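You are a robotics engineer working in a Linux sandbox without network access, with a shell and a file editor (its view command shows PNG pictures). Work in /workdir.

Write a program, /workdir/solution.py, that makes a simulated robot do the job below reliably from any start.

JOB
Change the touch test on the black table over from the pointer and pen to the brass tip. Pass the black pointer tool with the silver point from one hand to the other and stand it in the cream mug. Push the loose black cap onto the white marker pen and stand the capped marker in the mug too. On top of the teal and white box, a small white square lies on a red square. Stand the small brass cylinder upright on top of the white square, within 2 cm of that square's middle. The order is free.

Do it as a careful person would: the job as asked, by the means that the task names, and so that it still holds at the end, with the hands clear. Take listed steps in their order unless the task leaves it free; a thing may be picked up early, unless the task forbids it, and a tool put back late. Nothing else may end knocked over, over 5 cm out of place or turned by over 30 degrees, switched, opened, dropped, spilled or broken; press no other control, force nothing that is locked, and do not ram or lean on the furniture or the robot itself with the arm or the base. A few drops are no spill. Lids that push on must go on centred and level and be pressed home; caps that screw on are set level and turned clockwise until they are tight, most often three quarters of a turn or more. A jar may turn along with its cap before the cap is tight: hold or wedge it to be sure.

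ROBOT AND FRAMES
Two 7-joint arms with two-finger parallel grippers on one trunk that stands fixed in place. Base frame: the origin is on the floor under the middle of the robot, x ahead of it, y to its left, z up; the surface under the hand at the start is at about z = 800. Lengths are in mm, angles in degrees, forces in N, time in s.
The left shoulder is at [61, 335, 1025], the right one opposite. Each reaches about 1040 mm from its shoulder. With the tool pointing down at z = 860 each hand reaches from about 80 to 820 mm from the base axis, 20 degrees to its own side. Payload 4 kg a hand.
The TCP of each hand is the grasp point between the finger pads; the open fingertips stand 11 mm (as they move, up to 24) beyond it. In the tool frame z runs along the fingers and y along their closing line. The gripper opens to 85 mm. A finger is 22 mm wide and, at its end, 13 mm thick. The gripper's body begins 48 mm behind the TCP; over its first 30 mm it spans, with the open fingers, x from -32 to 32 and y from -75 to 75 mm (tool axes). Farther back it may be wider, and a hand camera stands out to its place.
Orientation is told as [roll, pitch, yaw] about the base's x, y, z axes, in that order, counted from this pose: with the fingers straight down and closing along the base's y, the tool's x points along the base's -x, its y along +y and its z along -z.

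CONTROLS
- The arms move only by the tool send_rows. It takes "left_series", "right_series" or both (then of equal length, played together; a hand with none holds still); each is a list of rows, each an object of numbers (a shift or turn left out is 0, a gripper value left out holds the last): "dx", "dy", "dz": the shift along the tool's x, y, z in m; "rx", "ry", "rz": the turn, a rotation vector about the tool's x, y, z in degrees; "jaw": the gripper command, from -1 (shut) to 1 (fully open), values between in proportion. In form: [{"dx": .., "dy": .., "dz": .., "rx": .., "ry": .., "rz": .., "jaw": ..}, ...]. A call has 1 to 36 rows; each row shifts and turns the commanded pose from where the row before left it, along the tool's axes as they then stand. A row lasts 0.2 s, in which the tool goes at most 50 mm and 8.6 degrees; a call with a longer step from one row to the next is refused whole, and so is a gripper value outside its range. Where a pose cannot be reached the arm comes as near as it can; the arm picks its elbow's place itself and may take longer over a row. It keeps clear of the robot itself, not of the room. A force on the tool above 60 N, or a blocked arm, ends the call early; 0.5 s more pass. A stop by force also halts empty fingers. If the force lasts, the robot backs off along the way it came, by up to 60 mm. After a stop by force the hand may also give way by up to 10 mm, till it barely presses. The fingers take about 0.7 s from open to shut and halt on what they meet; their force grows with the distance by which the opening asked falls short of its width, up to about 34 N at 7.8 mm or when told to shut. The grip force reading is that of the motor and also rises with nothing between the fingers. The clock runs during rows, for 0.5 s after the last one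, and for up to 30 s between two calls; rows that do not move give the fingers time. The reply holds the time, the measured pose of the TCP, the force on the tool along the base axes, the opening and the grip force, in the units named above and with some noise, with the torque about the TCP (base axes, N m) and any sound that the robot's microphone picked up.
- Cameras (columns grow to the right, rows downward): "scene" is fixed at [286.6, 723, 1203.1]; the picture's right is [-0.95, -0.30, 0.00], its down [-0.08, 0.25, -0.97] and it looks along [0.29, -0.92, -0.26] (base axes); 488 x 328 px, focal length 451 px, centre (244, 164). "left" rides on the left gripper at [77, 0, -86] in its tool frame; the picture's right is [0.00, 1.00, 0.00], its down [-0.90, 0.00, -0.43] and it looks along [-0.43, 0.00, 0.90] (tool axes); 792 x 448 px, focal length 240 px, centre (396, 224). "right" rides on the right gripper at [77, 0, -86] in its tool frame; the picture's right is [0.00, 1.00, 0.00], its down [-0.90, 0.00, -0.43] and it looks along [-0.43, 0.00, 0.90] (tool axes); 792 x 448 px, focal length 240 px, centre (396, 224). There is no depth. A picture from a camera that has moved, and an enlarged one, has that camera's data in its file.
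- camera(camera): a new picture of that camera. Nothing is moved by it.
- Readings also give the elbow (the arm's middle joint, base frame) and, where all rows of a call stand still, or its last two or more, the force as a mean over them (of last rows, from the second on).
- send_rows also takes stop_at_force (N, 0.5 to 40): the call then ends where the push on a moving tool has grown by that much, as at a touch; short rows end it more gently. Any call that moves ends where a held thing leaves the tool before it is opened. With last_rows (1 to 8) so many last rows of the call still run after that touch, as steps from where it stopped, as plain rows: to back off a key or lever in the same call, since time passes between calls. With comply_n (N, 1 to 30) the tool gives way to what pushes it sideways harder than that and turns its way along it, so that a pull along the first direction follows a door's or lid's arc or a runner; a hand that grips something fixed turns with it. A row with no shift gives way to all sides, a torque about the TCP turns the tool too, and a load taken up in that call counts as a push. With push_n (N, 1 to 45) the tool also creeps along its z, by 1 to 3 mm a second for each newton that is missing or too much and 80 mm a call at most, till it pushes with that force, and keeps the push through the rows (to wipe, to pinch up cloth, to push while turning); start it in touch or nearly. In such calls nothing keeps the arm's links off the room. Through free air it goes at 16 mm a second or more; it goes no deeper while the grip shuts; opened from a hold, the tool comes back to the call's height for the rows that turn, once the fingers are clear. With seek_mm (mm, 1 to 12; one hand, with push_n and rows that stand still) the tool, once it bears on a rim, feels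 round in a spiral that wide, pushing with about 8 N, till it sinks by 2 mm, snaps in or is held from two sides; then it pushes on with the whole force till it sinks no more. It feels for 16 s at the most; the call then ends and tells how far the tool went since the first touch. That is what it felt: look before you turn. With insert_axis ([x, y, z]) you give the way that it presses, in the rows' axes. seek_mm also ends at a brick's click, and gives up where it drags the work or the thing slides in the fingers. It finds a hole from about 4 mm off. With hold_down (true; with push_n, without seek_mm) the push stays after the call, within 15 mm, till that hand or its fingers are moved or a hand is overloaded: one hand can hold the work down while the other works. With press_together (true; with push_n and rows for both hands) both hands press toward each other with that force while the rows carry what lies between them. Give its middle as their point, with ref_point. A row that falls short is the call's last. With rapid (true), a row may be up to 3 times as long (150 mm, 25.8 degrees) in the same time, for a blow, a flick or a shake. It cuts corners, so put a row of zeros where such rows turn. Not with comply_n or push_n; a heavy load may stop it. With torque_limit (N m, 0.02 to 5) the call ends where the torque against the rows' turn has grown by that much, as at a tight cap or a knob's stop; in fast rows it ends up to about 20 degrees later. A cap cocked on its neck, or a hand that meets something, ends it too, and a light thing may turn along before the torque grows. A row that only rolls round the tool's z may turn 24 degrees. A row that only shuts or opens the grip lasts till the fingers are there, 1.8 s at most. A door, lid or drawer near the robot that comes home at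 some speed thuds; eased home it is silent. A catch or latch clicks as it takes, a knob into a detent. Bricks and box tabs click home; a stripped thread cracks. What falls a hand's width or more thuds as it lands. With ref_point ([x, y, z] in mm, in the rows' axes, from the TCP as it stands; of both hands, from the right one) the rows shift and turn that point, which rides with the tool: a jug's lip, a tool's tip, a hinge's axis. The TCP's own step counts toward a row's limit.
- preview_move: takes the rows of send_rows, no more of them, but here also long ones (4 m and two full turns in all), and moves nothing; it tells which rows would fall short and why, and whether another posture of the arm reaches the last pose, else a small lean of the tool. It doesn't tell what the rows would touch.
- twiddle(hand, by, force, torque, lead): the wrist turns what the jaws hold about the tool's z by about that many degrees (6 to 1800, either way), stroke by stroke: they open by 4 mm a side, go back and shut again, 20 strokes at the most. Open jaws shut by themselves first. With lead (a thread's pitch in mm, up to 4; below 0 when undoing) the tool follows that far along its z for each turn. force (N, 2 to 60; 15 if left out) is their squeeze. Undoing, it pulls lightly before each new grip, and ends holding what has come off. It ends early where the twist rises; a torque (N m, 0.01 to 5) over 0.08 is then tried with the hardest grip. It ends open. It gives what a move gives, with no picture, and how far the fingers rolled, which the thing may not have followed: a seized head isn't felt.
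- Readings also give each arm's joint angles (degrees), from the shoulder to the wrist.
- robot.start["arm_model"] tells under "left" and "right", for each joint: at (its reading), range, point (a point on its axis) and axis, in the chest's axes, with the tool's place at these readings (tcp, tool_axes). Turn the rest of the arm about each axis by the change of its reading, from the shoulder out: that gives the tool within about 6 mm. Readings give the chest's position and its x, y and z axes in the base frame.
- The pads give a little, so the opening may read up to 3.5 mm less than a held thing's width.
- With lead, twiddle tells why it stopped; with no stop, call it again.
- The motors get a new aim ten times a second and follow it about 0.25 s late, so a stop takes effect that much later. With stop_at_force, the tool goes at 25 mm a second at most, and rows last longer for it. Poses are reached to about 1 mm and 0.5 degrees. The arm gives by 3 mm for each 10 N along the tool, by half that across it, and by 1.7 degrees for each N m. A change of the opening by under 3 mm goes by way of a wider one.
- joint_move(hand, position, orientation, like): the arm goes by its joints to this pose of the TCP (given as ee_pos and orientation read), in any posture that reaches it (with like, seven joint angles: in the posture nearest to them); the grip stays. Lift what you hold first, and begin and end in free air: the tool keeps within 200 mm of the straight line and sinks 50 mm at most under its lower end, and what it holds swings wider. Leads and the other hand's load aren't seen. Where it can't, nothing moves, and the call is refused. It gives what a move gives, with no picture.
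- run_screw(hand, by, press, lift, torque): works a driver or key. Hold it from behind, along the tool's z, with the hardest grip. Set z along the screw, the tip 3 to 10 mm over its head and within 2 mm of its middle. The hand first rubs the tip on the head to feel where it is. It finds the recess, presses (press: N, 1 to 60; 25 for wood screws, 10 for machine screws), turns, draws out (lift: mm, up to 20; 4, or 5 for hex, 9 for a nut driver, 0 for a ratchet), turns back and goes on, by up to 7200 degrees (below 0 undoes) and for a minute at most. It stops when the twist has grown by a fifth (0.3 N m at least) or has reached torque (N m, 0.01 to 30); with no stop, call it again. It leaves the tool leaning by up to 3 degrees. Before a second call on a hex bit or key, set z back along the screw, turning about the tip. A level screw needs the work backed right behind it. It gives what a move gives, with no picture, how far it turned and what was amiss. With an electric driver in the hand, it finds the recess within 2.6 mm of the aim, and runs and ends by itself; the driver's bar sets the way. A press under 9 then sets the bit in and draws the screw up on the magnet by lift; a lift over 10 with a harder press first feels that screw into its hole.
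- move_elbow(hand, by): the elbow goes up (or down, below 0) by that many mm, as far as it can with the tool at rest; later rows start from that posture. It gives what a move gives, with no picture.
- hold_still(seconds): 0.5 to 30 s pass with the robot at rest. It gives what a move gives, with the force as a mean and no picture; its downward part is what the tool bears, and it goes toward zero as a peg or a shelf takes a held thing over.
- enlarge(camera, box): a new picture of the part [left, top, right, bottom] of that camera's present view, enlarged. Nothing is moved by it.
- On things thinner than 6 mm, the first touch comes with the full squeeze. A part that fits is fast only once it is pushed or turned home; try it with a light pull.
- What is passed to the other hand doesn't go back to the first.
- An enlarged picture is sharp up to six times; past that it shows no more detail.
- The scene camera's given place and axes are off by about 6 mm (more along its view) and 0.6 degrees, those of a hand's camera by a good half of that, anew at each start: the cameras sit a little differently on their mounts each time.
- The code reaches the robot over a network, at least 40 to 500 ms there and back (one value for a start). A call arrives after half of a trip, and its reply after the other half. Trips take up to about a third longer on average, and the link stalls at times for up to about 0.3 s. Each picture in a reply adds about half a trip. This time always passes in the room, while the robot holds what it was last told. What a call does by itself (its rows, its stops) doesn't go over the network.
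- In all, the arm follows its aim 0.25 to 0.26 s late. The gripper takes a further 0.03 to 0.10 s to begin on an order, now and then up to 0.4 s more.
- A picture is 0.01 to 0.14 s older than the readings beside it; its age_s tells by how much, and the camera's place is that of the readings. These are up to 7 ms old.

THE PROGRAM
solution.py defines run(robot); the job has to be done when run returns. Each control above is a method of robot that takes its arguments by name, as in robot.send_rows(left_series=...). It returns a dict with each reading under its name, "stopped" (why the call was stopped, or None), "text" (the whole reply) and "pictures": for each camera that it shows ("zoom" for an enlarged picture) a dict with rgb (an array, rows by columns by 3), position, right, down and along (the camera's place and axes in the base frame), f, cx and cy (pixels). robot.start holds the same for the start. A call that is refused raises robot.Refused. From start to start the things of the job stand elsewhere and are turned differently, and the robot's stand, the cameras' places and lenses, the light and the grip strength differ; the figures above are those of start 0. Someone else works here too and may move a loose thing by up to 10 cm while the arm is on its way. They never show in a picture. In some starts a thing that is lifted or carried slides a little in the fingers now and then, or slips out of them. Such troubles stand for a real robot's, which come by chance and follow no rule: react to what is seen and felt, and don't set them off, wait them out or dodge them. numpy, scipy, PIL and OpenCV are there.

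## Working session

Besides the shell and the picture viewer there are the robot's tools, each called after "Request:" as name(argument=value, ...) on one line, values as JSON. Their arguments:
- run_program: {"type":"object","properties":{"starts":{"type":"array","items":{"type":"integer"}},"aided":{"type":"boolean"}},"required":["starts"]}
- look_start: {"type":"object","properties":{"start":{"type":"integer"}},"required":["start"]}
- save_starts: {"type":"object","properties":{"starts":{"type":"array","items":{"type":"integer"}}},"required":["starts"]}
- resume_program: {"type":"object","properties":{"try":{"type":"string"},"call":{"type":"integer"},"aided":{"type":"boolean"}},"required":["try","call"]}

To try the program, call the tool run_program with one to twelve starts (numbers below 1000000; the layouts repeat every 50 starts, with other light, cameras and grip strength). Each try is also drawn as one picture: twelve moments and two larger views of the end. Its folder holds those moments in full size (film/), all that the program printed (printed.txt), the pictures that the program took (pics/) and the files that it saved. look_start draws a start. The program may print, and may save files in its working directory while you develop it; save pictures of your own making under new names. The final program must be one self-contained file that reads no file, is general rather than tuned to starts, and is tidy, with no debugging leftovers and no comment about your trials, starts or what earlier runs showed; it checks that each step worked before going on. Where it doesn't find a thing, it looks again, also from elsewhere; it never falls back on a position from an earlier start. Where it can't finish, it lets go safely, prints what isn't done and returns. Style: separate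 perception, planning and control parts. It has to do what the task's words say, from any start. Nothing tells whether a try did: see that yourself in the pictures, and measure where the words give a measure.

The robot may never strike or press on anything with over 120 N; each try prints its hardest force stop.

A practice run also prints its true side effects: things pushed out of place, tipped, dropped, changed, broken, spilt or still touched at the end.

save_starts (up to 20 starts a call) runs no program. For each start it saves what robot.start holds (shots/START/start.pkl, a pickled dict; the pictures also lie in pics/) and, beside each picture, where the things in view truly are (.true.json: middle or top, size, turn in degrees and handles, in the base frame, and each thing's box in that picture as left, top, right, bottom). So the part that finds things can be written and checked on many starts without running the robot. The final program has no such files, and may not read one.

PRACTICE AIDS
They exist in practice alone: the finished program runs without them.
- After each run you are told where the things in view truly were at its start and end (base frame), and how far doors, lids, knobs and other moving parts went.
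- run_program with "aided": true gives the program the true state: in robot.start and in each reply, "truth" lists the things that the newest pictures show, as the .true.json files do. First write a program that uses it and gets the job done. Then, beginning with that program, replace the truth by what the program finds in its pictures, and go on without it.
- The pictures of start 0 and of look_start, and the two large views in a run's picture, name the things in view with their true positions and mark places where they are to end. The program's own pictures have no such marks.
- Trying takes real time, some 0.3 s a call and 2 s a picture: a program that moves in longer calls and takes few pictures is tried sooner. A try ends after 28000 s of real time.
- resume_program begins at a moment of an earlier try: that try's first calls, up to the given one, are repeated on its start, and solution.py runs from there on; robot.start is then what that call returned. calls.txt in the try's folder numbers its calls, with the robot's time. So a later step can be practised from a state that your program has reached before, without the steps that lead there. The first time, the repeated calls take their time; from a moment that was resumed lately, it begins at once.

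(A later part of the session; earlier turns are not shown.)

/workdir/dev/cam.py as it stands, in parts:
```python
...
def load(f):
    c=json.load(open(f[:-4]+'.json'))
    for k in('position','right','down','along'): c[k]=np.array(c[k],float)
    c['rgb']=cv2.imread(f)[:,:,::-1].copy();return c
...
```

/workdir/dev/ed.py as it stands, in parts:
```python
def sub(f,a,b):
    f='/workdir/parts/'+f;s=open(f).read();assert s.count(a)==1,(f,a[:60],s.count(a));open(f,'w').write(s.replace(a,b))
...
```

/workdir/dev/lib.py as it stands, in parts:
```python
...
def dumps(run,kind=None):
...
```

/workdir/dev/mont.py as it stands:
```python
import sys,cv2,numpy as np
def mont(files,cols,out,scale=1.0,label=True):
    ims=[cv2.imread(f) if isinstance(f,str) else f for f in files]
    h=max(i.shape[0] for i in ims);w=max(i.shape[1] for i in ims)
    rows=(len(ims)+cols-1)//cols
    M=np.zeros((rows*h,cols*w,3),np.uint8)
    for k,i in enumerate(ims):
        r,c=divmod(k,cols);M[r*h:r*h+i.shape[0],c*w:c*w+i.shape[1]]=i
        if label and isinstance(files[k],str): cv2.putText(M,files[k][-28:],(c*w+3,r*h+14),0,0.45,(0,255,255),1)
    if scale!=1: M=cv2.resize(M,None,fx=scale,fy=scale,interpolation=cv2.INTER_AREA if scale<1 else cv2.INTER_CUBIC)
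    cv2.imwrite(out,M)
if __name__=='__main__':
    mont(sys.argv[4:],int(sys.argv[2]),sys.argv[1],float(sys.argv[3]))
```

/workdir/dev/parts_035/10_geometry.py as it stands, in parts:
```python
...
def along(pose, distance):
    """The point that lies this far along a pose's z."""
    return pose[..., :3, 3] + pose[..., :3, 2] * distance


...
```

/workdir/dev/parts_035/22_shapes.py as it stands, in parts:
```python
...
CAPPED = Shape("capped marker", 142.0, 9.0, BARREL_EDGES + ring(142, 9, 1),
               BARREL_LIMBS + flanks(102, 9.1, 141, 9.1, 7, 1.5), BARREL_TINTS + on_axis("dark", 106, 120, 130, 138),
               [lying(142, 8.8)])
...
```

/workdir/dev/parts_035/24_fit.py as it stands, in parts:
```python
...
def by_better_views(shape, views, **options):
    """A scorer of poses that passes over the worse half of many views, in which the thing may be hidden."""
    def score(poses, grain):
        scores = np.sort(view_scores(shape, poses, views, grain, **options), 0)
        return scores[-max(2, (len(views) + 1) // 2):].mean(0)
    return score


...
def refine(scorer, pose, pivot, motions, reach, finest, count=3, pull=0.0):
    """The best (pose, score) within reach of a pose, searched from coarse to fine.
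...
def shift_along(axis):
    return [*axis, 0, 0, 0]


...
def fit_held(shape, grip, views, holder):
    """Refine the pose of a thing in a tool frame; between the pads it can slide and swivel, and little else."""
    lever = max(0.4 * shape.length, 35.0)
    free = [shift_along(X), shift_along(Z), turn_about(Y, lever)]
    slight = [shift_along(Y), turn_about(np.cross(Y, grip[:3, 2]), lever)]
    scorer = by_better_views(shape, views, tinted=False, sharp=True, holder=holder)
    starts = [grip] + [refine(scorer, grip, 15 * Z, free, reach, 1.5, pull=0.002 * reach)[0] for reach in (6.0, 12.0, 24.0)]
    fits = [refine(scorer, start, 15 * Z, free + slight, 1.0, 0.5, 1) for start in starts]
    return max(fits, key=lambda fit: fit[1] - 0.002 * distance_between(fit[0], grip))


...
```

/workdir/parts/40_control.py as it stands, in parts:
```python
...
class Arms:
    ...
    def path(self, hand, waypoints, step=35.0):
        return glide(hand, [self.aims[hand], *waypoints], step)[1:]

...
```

```bash
cd /workdir; cat parts/30_space.py; ls runs/036_start100 runs/036_start100/film
```

```text
# ======================================================================================
# Planning
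# ======================================================================================

# --- what an arm can reach -------------------------------------------------------------

SHOULDER = {hand: np.array([61.0, 335.0 * SIDE[hand], 1025.0]) for hand in HANDS}
UPPER_ARM, FOREARM, WRIST_TO_TCP = 420.8, 314.5, 309.5


def elbow_and_wrist(hand, tools):
    """Where elbow and wrist are at these tool poses, with the elbow up."""
    wrist = along(tools, -WRIST_TO_TCP)
    span = np.linalg.norm(wrist - SHOULDER[hand], axis=-1, keepdims=True)
    out = (wrist - SHOULDER[hand]) / span
    ahead = np.clip((UPPER_ARM ** 2 - FOREARM ** 2 + span ** 2) / (2 * span), 0, UPPER_ARM)
    return SHOULDER[hand] + ahead * out + np.sqrt(UPPER_ARM ** 2 - ahead ** 2) * unit(Z - out * out[..., 2:]), wrist


def twist_of(hand, tools):
    """The twist of tool poses, counted through the range that the wrist can turn."""
    upright = np.swapaxes(rotation(swing(tools[..., :3, 2])), -1, -2) @ tools[..., :3, :3]
    middle = -20.0 * SIDE[hand]
    return wrap(bearing(upright[..., :3, 0]) - middle) + middle


def strain(hand, tools, slack=1.0):
    """A cost that grows toward the arm's limits and is infinite beyond them."""
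    elbow, wrist = elbow_and_wrist(hand, tools)
    reach, forearm, pointing = wrist - SHOULDER[hand], unit(wrist - elbow), tools[..., :3, 2]
    span = np.linalg.norm(reach, axis=-1)
    elbow_axis = unit(np.cross(-Z, reach))
    hinge = np.cross(pointing, forearm)
    backward = np.maximum(-np.sum(hinge * elbow_axis, -1), 0.0)
    roll = angle_between(hinge + (backward[..., None] + 0.3) * elbow_axis, tools[..., :3, 1])
    ahead = np.sum((elbow - SHOULDER[hand]) * unit(reach * (1, 1, 0)), -1)
    shares = np.stack([(span - 600) / 122, (420 - span) / 140, (angle_between(forearm, pointing) - 80) / 33,
                       (roll - 50) / 95, (np.abs(twist_of(hand, tools) + 20 * SIDE[hand]) - 70) / 85,
                       (120 - ahead) / 170, (np.abs(bearing(reach)) - 50) / 50, backward / 0.9,
                       (angle_between(-Z, pointing) - 55) / 50])
    return np.where(shares.max(0) < slack, np.sum(np.maximum(shares, 0) ** 2, 0), np.inf)


# --- obstacles -------------------------------------------------------------------------

class Solid:
    """An obstacle about a pose: a box with these half sizes or, given a bore, a tube along z."""

    def __init__(self, pose, half, bore=None, margin=0.0):
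        self.pose, self.half, self.bore, self.margin = pose, np.array(half, float), bore, margin

    def distance(self, points):
        x, y, z = np.moveaxis(np.abs((points - self.pose[:3, 3]) @ self.pose[:3, :3]), -1, 0)
        if self.bore is None:
            gaps = [x - self.half[0], y - self.half[1], z - self.half[2]]
        else:
            radius = np.hypot(x, y)
            gaps = [np.maximum(radius - self.half[0], self.bore - radius), z - self.half[2]]
        outside = np.sqrt(sum(np.maximum(gap, 0) ** 2 for gap in gaps))
        return outside + np.minimum(functools.reduce(np.maximum, gaps), 0) - self.margin


def block(pose, low, high, margin=0.0):
    low, high = np.array(low, float), np.array(high, float)
    return Solid(pose @ make_pose((low + high) / 2), (high - low) / 2, margin=margin)


def rod(start, end, radius, bore=-np.inf, margin=0.0):
    start, end = np.array(start, float), np.array(end, float)
    pose = make_pose((start + end) / 2, rotation(swing(end - start)))
    return Solid(pose, (radius, radius, np.linalg.norm(end - start) / 2), bore, margin)


def thing_solids(shape, pose, margin=3.0):
    return [rod(along(pose, z0), along(pose, z1), radius, margin=margin) for z0, z1, radius in shape.solids]


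def mug_solids(mug, handle):
    outward = make_pose(mug[:3, 3]) @ turn(Z, handle)
    return [rod(mug[:3, 3], along(mug, MUG.length), MUG.radius, MUG_BORE, 3.0),
            block(outward, (38, -7, -80), (78, 7, -12), 4.0)]


def rig_solids(box):
    """The box and the rig that is built round it, measured from the middle of the box's top."""
    rods = [((32, -8, 347), (32, -8, 800), 45),                  # hanging camera
            ((-15, 65, 440), (-15, 65, 600), 80),                # lamp head
            ((5, 211, -80), (5, 211, 45), 45),                   # lamp foot and arms
            ((5, 211, 35), (-92, 353, 315), 25), ((-92, 353, 315), (-35, 159, 484), 25),
            ((55, -2, 505), (233, -94, 130), 20),                # the camera's lead
            ((233, -94, 130), (251, -57, 29), 12), ((251, -57, 29), (169, 79, -76), 12),
            ((377, 23, -80), (377, 23, 20), 135),                # cable coils
            ((367, -487, -80), (367, -487, 31), 130)]
    blocks = [((-111, -165, -80), (111, 165, 0)),                # the box itself
              ((137, -97, -80), (500, 200, -68)),                # the lead's loop on the table
              ((184, -540, -80), (300, -430, -10)),              # the coil's plug
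              ((-350, -1200, -80), (400, -780, 120)),            # control panel and tray
              ((-700, 520, -880), (700, 1000, 900))]             # the racks beyond the table's end
    return ([rod(*apply(box, (start, end)), radius, margin=5.0) for start, end, radius in rods]
            + [block(box, low, high, 4.0) for low, high in blocks])


@dataclass
class Load:
    """A thing in a hand; grip is its pose in the tool frame."""
    shape: Shape
    grip: np.ndarray

    def is_firm(self):
        """Whether enough of its length lies between the pads for it to bear a push without swivelling."""
        x, _, z = apply(self.grip, np.outer(np.arange(0.5, self.shape.length), Z)).T
        return np.sum((np.abs(x) < 11) & (z < fingertip(2 * self.shape.radius))) >= 12


FITTINGS = np.array([((30, -22, -128), (110, 22, -72)),      # the camera
                     ((0, -52, -200), (88, 52, -146)),       # the housing behind it
                     ((-55, -16, -121), (-30, 16, -80))],    # the block on the gripper's back
                    float)


def hand_solids(tool, opening, load=None):
    solids = [block(tool, low, high, 2.0) for low, high in np.vstack([hand_boxes(opening), FITTINGS])]
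    solids.append(rod(along(tool, -150), along(tool, -WRIST_TO_TCP - 50), 55))
    return solids + (thing_solids(load.shape, tool @ load.grip) if load else [])


def arm_solids(hand, tool, opening, load=None, elbow=None):
    guess, wrist = elbow_and_wrist(hand, tool)
    elbow = guess if elbow is None else elbow
    return hand_solids(tool, opening, load) + [rod(wrist, elbow, 55), rod(elbow, SHOULDER[hand], 55)]


@functools.lru_cache(None)
def bare_hand_spheres(opening):
    spheres = [(0, 0, z, 52) for z in np.arange(-150, -320, -40)]
    for low, high in np.vstack([hand_boxes(opening), FITTINGS]):
        radius = np.min(high - low) / 2
        counts = np.ceil((high - low - 2 * radius) / (1.4 * radius)).astype(int) + 1
        centres = zip(*grid(*map(np.linspace, low + radius, high - radius, counts)))
        spare = 0.0 if high[2] > 0 else 3.0
        spheres += [(*c, radius + spare) for c in centres] + [(*c, spare) for c in box_corners(low, high)]
    return np.array(spheres, float)


def load_spheres(load):
    return np.array([(*along(load.grip, z), radius) for z0, z1, radius in load.shape.solids
                     for z in np.linspace(z0 + 0.7 * radius, z1 - 0.7 * radius, int((z1 - z0) / radius) + 1)])


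def hand_spheres(opening, load=None):
    """The hand and what it holds as spheres (x, y, z, radius) in the tool frame."""
    spheres = bare_hand_spheres(round(opening))
    return spheres if load is None else np.vstack([spheres, load_spheres(load)])


def table_gap(tools, spheres):
    return np.min(tools[..., 2, :3] @ spheres[:, :3].T - spheres[:, 3], -1) + tools[..., 2, 3] - TABLE_Z


def clearance(tools, spheres, solids, hand=None, far=40.0):
    """The least gap between the spheres at each tool pose and the solids; with a hand, its arm counts too."""
    if tools.ndim > 3:
        return np.stack([clearance(part, spheres, solids, hand, far) for part in tools])
    centres, radii = apply(tools, spheres[:, :3]), spheres[:, 3]
    if hand:
        elbow, wrist = elbow_and_wrist(hand, tools)
        forearm = np.stack([wrist + share * (elbow - wrist) for share in (0.25, 0.5, 0.75, 1.0)], -2)
        centres, radii = np.concatenate([centres, forearm], -2), np.append(radii, [55, 60, 60, 60])
    gaps = np.full(centres.shape[:-1], far)
    for solid in solids:
        near = solid.distance(tools[..., :3, 3]) < (650 if hand else 450)
        if near.any():
            gaps[near] = np.minimum(gaps[near], solid.distance(centres[near]) - radii)
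    return gaps.min(-1)


def crowding(gap, comfort=20.0):
    """A cost that grows as a gap closes and is infinite once it has."""
    return np.where(gap > 0, 1.5 * np.maximum(1 - gap / comfort, 0) ** 2, np.inf)


TABLE_EXTENT = (-490, 330, -960, 150)    # from the middle of the box


class Scene:
    """What is known of where the things rest and what the hands hold."""

    def __init__(self):
        self.poses = {}        # resting things
        self.loads = {}        # by hand
        self.last_seen = {}    # the last pose of each thing that has gone astray
        self.handle = 0.0

    def holder(self, shape):
        return next((hand for hand, load in self.loads.items() if load.shape is shape), None)

    def forget(self, shape):
        self.last_seen[shape] = self.poses.pop(shape)

    def on_table(self, area):
        """The part of an area (x0, x1, y0, y1) that lies on the table, or a strip of the edge next to it."""
        x0, x1, y0, y1 = np.repeat(self.poses[BOX][:2, 3], 2) + TABLE_EXTENT
        return np.clip(area, (x0, x0 + 40, y0, y0 + 40), (x1 - 40, x1, y1 - 40, y1))

    def solids_of(self, shape):
        pose = self.poses[shape]
        if shape is BOX:
            return rig_solids(pose)
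        if shape is MUG:
            return mug_solids(pose, self.handle)
        if shape is WHITE_SQUARE:
            return [block(pose, (-20, -20, -17), (20, 20, 0), 3.0)]
        return thing_solids(shape, pose)

    def solids(self, without=None):
        return [solid for shape in self.poses if shape is not without for solid in self.solids_of(shape)]


runs/036_start100:
calls.txt
dump.pkl
film
film.png
log.txt
pics
printed.txt
solution.py

runs/036_start100/film:
00_0s.png
01_42s.png
02_59s.png
03_78s.png
04_95s.png
05_115s.png
06_134s.png
07_168s.png
08_202s.png
09_240s.png
10_282s.png
11_325s.png
```

```bash
cd /workdir/dev; cat > t_h3.py <<'E'
from lib import *
import os,collections
runs=sorted(os.path.basename(os.path.dirname(f)) for f in glob.glob('/workdir/runs/*/dump.pkl'))
c=collections.Counter()
for r in runs:
    with open(f'/workdir/runs/{r}/dump.pkl','rb') as f:
        while True:
            try:d=pickle.load(f)
            except EOFError:break
            except Exception as e: break
            if d['kind']=='held': c[r[:3],d.get('truth') is not None]+=1
print(c)
E
python3 t_h3.py; cat ../runs/036_start101/printed.txt; grep -v "^\[[0-9]* [0-9]*s c[0-9]*\]     " ../runs/036_start101/log.txt | cut -c1-200 | sed -n 20,60p
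```

```text
Counter({('036', False): 79, ('016', True): 62, ('009', True): 49, ('021', False): 42, ('035', False): 42, ('033', False): 37, ('023', False): 35, ('024', False): 34, ('011', True): 29, ('012', True): 26, ('026', False): 24, ('020', True): 23, ('034', True): 13, ('019', True): 12, ('008', True): 9, ('010', True): 8})
Trouble: the fingers did not close properly on the marker
Done.
placed 3 calls 214 cpu 80
[36 85s c34] let_go 
[38 89s c34] check_square 
[40 94s c35] watch left
[44 96s c36]   recognise brass cylinder True 0.67 (array([691.8, 242.8, 917. ]), 0, -1) None
[44 96s c36]   recognise white square True 0.54 (array([690.2, 241.5, 897. ]), 0, 1) None
[44 96s c36] stow_pointer 
[44 96s c36] pick pointer
[44 96s c37]   plan 5.2 l[935.  87. 827.] tilt 41 az -27 tw -39 76.0 o[42.9  0.  57.7] ax-130.0
[48 104s c38]   recognise pointer True 0.66 (array([942.8,  81. , 811. ]), 108, 0) None
[54 116s c39] take_over_pointer left
[64 136s c41]   held pointer left 2 0.35 o[49.8  0.  63.5] ax-130.0 -> o[48.1  3.7 64. ] ax-133.6 | mid [419.2 -23.5 903.7] tilt 92.1 None
[69 148s c41] hand_on left
[71 152s c42] bring_over right mug
[71 152s c42]   plan 2.2 r[ 607. -301.  923.] tilt 32 az -8 tw -12 40.0 
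[73 159s c42] watch left
[79 164s c44]   held pointer right 2 0.60 o[ 6.2 -2.2  1.8] ax-39.5 -> o[ 7.  -1.4  0.7] ax-38.9 | mid [ 607.3 -298.   988.8] tilt 172.6 None
[81 164s c44]   recognise mug True 0.6 (array([ 594.8, -288. ,  847.5]), 0, -1) None
[81 164s c45]   plan 1.7 r[ 604. -279.  922.] tilt 36 az -14 tw -10 40.0 
[87 170s c46]   held pointer right 2 0.62 o[ 7.  -1.4  0.7] ax-38.9 -> o[ 6.5 -1.2  1.2] ax-38.9 | mid [ 607.7 -280.6  987.7] tilt 176.5 None
[89 170s c46]   recognise mug True 0.58 (array([ 594.8, -288.2,  847.5]), 0, -1) None
[89 170s c47]   plan 1.6 r[ 604. -279.  923.] tilt 36 az -15 tw -10 40.0 
[91 177s c47] lower 
[95 186s c47]   recognise mug True 0.51 (array([ 595. , -286.5,  847.5]), 0, -1) None
[95 186s c47] let_go 
[97 191s c47] check_mug pointer
[99 195s c47] watch right
[103 198s c48] watch right
[107 204s c49]   recognise mug True 0.63 (array([ 597.5, -288.2,  847.5]), 0, -1) None
[107 204s c55]   in mug pointer 0.13 [ 599.5 -286.3  860.6] tilt 149.3 None
[107 204s c55] stow_marker 
[107 204s c57] pick cap
[109 218s c57]   plan 0.5 l[ 496. -122.  840.] tilt 45 az -60 tw -60 44.0 o[ 7.1 -0.   4.9] ax-45.0
[113 221s c61]   recognise cap True 0.58 (array([ 500.5, -128.7,  821. ]), 0, -1) None
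[118 236s c62] pick marker
[120 241s c62]   plan 0.9 r[622. -91. 826.] tilt 0 az 60 tw 89 44.0 o[-58.   -0.   17.5] ax90.0
[124 245s c63]   recognise marker True 0.55 (array([622. , -85.3, 808.5]), 88, 0) None
[124 245s c63]   recognise mug False 0.0 (array([ 597.5, -288.2,  847.5]), 0, -1) None
[132 261s c64] TROUBLE in pick the fingers did not close properly on the marker
[132 261s c64] stow_marker 
[132 261s c64] pick marker
[132 261s c64]   plan 1.4 r[622. -92. 828.] tilt 0 az 102 tw 88 44.0 o[-58.  -0.  20.] ax90.0
```

```bash
cd /workdir/dev; cat > t_h4.py <<'E'
from lib import *
import os,collections
exec(open('t_h2.py').read().split('runs=')[0].split('import os')[1])
runs=sorted(os.path.basename(os.path.dirname(f)) for f in glob.glob('/workdir/runs/*/dump.pkl') if os.path.basename(os.path.dirname(f))[:3] in sys.argv[1].split(','))
R=[]
for r in runs:
    for d in dumps(r,'held'):
        t=d['truth'];sh=d['shape']
        if not t or not d['views']: continue
        tool=d['views'][0].hands[d['holder']][0]
        row=[]
        for f in (fit_held,fit2):
            g,s=f(sh,d['grip'],d['views'],d['holder']);w=tool@g
            e=along(w,64.5 if sh is CAPPED else sh.length/2)-np.array(t['centre'],float)
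            ea=e@w[:3,2];row+=[s,ea,np.linalg.norm(e-ea*w[:3,2])]
        R.append((r,d['n'],sh.name,row))
pickle.dump(R,open(f'h4_{sys.argv[2]}.pkl','wb'))
E
(timeout 570 python3 t_h4.py 016,020,034,019 a &  timeout 570 python3 t_h4.py 009,011,012 b; wait); python3 - <<'E'
import pickle,numpy as np
np.set_printoptions(precision=2,suppress=True)
R=pickle.load(open('/workdir/dev/h4_a.pkl','rb'))+pickle.load(open('/workdir/dev/h4_b.pkl','rb'))
for nm in sorted({r[2] for r in R}):
    A=np.array([r[3] for r in R if r[2]==nm]);print(nm,len(A),'med',np.median(abs(A),0),'mean',abs(A).mean(0),'max',abs(A).max(0))
for r in R:
    a=r[3]
    if abs(a[1]-a[4])>2 or abs(a[2]-a[5])>1: print(r[:3],np.array(a))
E
```

```text
brass cylinder 18 med [0.56 0.64 0.73 0.56 0.68 0.56] mean [0.55 0.71 0.91 0.55 0.71 0.88] max [0.63 1.77 2.51 0.63 1.77 2.51]
cap 71 med [0.54 0.54 1.3  0.54 0.5  1.29] mean [0.54 2.3  1.52 0.54 2.13 1.45] max [ 0.71 22.18  5.43  0.71 22.02  5.27]
capped marker 22 med [0.5  0.93 1.14 0.5  0.72 1.19] mean [0.5  0.96 1.21 0.51 0.85 1.22] max [0.58 2.   2.6  0.58 2.   2.52]
marker 61 med [0.43 0.6  1.03 0.43 0.69 0.98] mean [0.41 5.86 1.85 0.41 5.46 1.95] max [ 0.53 77.54 23.39  0.54 71.84 23.39]
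pointer 42 med [0.48 0.48 0.78 0.48 0.51 0.8 ] mean [0.48 0.72 0.93 0.49 0.8  0.94] max [0.61 2.57 2.22 0.61 3.27 2.35]
('016_start0', 411, 'cap') [ 0.29 10.65  5.43  0.49  0.27  0.46]
('016_start3', 175, 'cap') [0.38 3.61 1.67 0.39 2.66 2.84]
('020_start6', 45, 'pointer') [ 0.4  -0.23  1.11  0.41 -0.95  2.2 ]
('034_start1', 57, 'pointer') [ 0.59 -0.97  1.29  0.6   2.35  2.35]
('009_start11', 251, 'marker') [ 0.46 -0.24  2.36  0.5   2.29  0.65]
('009_start11', 369, 'marker') [ 0.49 -1.92  5.05  0.53  0.85  0.91]
('009_start11', 549, 'capped marker') [ 0.55  0.66  0.46  0.56 -1.53  1.49]
('011_start9', 218, 'marker') [ 0.08 58.29  0.21  0.15 52.82  9.58]
('011_start9', 260, 'marker') [ 0.17 77.54  6.64  0.17 55.19 10.8 ]
```

```bash
cd /workdir/dev; cat > e1.py <<'E'
from ed import *
sub('24_fit.py','''    scorer = by_better_views(shape, views, tinted=False, sharp=True, holder=holder)
    starts = [grip] + [refine(scorer, grip, 15 * Z, free, reach, 1.5, pull=0.002 * reach)[0] for reach in (6.0, 12.0, 24.0)]
''','''    askew = [shift_along(grip[:3, 2]), free[-1], slight[-1]]
    scorer = by_better_views(shape, views, tinted=False, sharp=True, holder=holder)
    starts = [grip] + [refine(scorer, grip, 15 * Z, motions, reach, 1.5, count, pull=0.002 * reach)[0]
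                       for motions, reach, count in ((free, 6, 3), (free, 12, 3), (free, 24, 3), (askew, 18, 6))]
''')
E
cat ed.py; python3 e1.py; cd ..; cat runs/036_start100/printed.txt; grep -v "^\[[0-9]* [0-9]*s c[0-9]*\]     " runs/036_start100/log.txt | cut -c1-200 | sed -n 1,90p
```

```text
def sub(f,a,b):
    f='/workdir/parts/'+f;s=open(f).read();assert s.count(a)==1,(f,a[:60],s.count(a));open(f,'w').write(s.replace(a,b))
def between(f,a,b,new):
    """replace from the start of a up to (not including) b"""
    f='/workdir/parts/'+f;s=open(f).read();assert s.count(a)==1,(f,a,s.count(a));i=s.index(a);j=len(s) if b is None else s.index(b,i+len(a));open(f,'w').write(s[:i]+new+s[j:])
Trouble: the pointer slipped out of the fingers
Done.
placed 3 calls 205 cpu 77
[10 12s c7]   recognise box True 0.77 (array([703.8, 215.5, 880. ]), 0, 1) None
[10 12s c7]   recognise white square True 0.56 (array([690.8, 189.2, 897. ]), 0, 1) None
[10 12s c9]   recognise mug True 0.61 (array([ 694.2, -323. ,  847.5]), 0, -1) None
[10 12s c13]   recognise marker True 0.47 (array([ 622.5, -136. ,  808.5]), 90, 0) None
[10 12s c17]   recognise pointer True 0.48 (array([ 770.5, -275.2,  811. ]), -88, 0) None
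[10 12s c19]   recognise brass cylinder True 0.61 (array([556.5, 129.2, 820. ]), 0, -1) None
[10 12s c30]   recognise cap True 0.5 (array([ 500., -180.,  821.]), 0, -1) None
[10 12s c30] set_brass 
[10 12s c30] pick brass cylinder
[12 44s c31]   plan 0.3 l[551. 129. 835.] tilt 30 az 0 tw 0 52.0 o[ 7.5  0.  -1.3] ax-30.0
[16 46s c32]   recognise brass cylinder True 0.75 (array([557. , 129.2, 820. ]), 0, -1) None
[20 54s c32] bring_over left white square
[20 54s c32]   plan 1.1 l[685. 189. 932.] tilt 30 az 0 tw 0 41.0 
[22 58s c32] watch right
[28 63s c33]   held brass cylinder left 2 0.58 o[ 7.5  0.  -1.3] ax-30.0 -> o[ 7.9  1.2 -0.4] ax-33.3 | mid [690.5 189.  951.3] tilt 176.6 None
[30 63s c34]   recognise white square True 0.36 (array([690.8, 189.2, 897. ]), 0, 1) None
[30 63s c34]   plan 0.7 l[684. 190. 932.] tilt 33 az -1 tw 0 41.0 
[32 67s c34] lower 
[33 70s c34] let_go 
[35 73s c34] check_square 
[37 78s c34] watch left
[41 80s c35]   recognise brass cylinder True 0.64 (array([691.5, 190. , 917. ]), 0, -1) None
[41 80s c36]   recognise white square True 0.61 (array([690.5, 189.2, 897. ]), 0, 1) None
[41 80s c36] stow_pointer 
[41 80s c36] pick pointer
[43 84s c37]   plan 2.9 r[ 768. -260.  830.] tilt 13 az -62 tw 79 56.0 o[47.3 -0.  11.4] ax-80.0
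[47 87s c38]   recognise pointer True 0.52 (array([ 770. , -274.8,  811. ]), -89, 0) None
[47 87s c38]   recognise mug False 0.0 (array([ 694.2, -323. ,  847.5]), 0, -1) None
[55 99s c38] TROUBLE in pick the pointer slipped out of the fingers
[55 99s c38] stow_pointer 
[55 99s c38] pick pointer
[55 99s c38] watch right
[58 102s c39]   recognise pointer True 0.49 (array([ 754.8, -283.6,  811. ]), -113, 0) None
[58 102s c40]   plan 2.6 r[ 757. -272.  828.] tilt 8 az -35 tw 55 56.0 o[48.  -0.  17.2] ax-90.0
[62 106s c41]   recognise pointer True 0.55 (array([ 754.8, -283.1,  811. ]), -113, 0) None
[62 106s c41]   recognise mug False 0.0 (array([ 694.2, -323. ,  847.5]), 0, -1) None
[69 117s c41] take_over_pointer right
[78 128s c44]   held pointer right 2 0.45 o[45.  -0.  17.2] ax-90.0 -> o[47.5 -0.  14.2] ax-88.2 | mid [406.7   3.3 894.8] tilt 101.6 None
[81 136s c44] hand_on right
[83 139s c44] bring_over left mug
[83 139s c45]   plan 2.7 l[ 679. -299.  920.] tilt 58 az -42 tw -39 40.0 
[87 150s c46] watch right
[93 155s c47]   held pointer left 2 0.43 o[8.7 1.5 4.2] ax-50.2 -> o[7.6 0.3 6.6] ax-49.6 | mid [ 688.6 -312.7  987.2] tilt 171.0 None
[95 155s c48]   recognise mug True 0.65 (array([ 678.2, -314. ,  847.5]), 0, -1) None
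[95 155s c48]   plan 1.3 l[ 661. -290.  922.] tilt 57 az -42 tw -39 40.0 
[97 160s c49] lower 
[100 168s c49]   recognise mug True 0.61 (array([ 678.2, -314.2,  847.5]), 0, -1) None
[100 168s c49] let_go 
[102 171s c49] check_mug pointer
[104 175s c49] watch right
[108 177s c50] watch right
[112 182s c50]   recognise mug True 0.52 (array([ 678.5, -314. ,  847.5]), 0, -1) None
[112 182s c58]   in mug pointer 0.22 [ 654.8 -306.1  864.1] tilt 168.3 None
[112 182s c58] stow_marker 
[112 182s c59] pick cap
[114 193s c59]   plan 0.9 l[ 496. -173.  840.] tilt 45 az -60 tw -60 44.0 o[ 7.1 -0.   4.9] ax-45.0
[118 197s c63]   recognise cap True 0.58 (array([ 501.7, -180.9,  821. ]), 0, -1) None
[124 210s c63] pick marker
[126 214s c64]   plan 0.9 r[ 622. -142.  826.] tilt 0 az 61 tw 90 44.0 o[-58.   -0.   17.5] ax90.0
[130 218s c65]   recognise marker True 0.49 (array([ 622.2, -135.8,  808.5]), 88, 0) None
[130 218s c65]   recognise mug False 0.0 (array([ 678.5, -314. ,  847.5]), 0, -1) None
[137 229s c66] put_cap_on right
[142 238s c67] press_cap right
[142 238s c67] aim_cap right
[147 240s c67]   held cap left 2 0.49 o[ 7.1 -0.   4.9] ax-45.0 -> o[ 7.1 -0.   3.9] ax-45.0 | mid [446.4  75.  930.5] tilt 106.9 None
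[149 240s c68]   held marker right 2 0.42 o[-58.   -0.   17.5] ax90.0 -> o[-58.5  -0.6  16.9] ax89.4 | mid [423.1  11.4 896.3] tilt 74.1 None
[165 266s c68] hand_on right
[167 270s c68] bring_over left mug
[167 270s c69]   plan 2.8 l[ 687. -285.  946.] tilt 46 az -38 tw -27 34.0 
[171 282s c70] watch right
[177 287s c71]   held capped marker left 2 0.47 o[-93.3  -0.  104.3] ax135.0 -> o[-95.9   0.7 104.1] ax134.0 | mid [ 685.9 -296.9  990.1] tilt 8.8 None
[179 287s c72]   recognise mug True 0.5 (array([ 678. , -314.2,  847.5]), 0, -1) None
[179 287s c72]   plan 1.7 l[ 685. -285.  948.] tilt 46 az -37 tw -27 34.0 
[181 292s c72] lower 
[185 301s c73]   recognise mug True 0.37 (array([ 676.2, -308.8,  847.5]), 0, -1) None
[185 301s c73] let_go 
[187 304s c73] check_mug capped marker
[189 308s c73] watch right
[193 311s c73] watch right
[197 314s c74]   recognise mug True 0.44 (array([ 676.8, -308. ,  847.5]), 0, -1) None
[197 314s c76]   in mug capped marker 0.27 [ 690.  -292.4  870.9] tilt 14.8 None
[197 314s c76] set_brass 
[197 314s c76] check_square 
[199 320s c76] watch left
[203 322s c77]   recognise brass cylinder True 0.63 (array([691.5, 190. , 917. ]), 0, -1) None
[203 322s c78]   recognise white square True 0.58 (array([690.5, 189.5, 897. ]), 0, 1) None
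[205 325s c78] END ['brass cylinder', 'capped marker', 'pointer']
```

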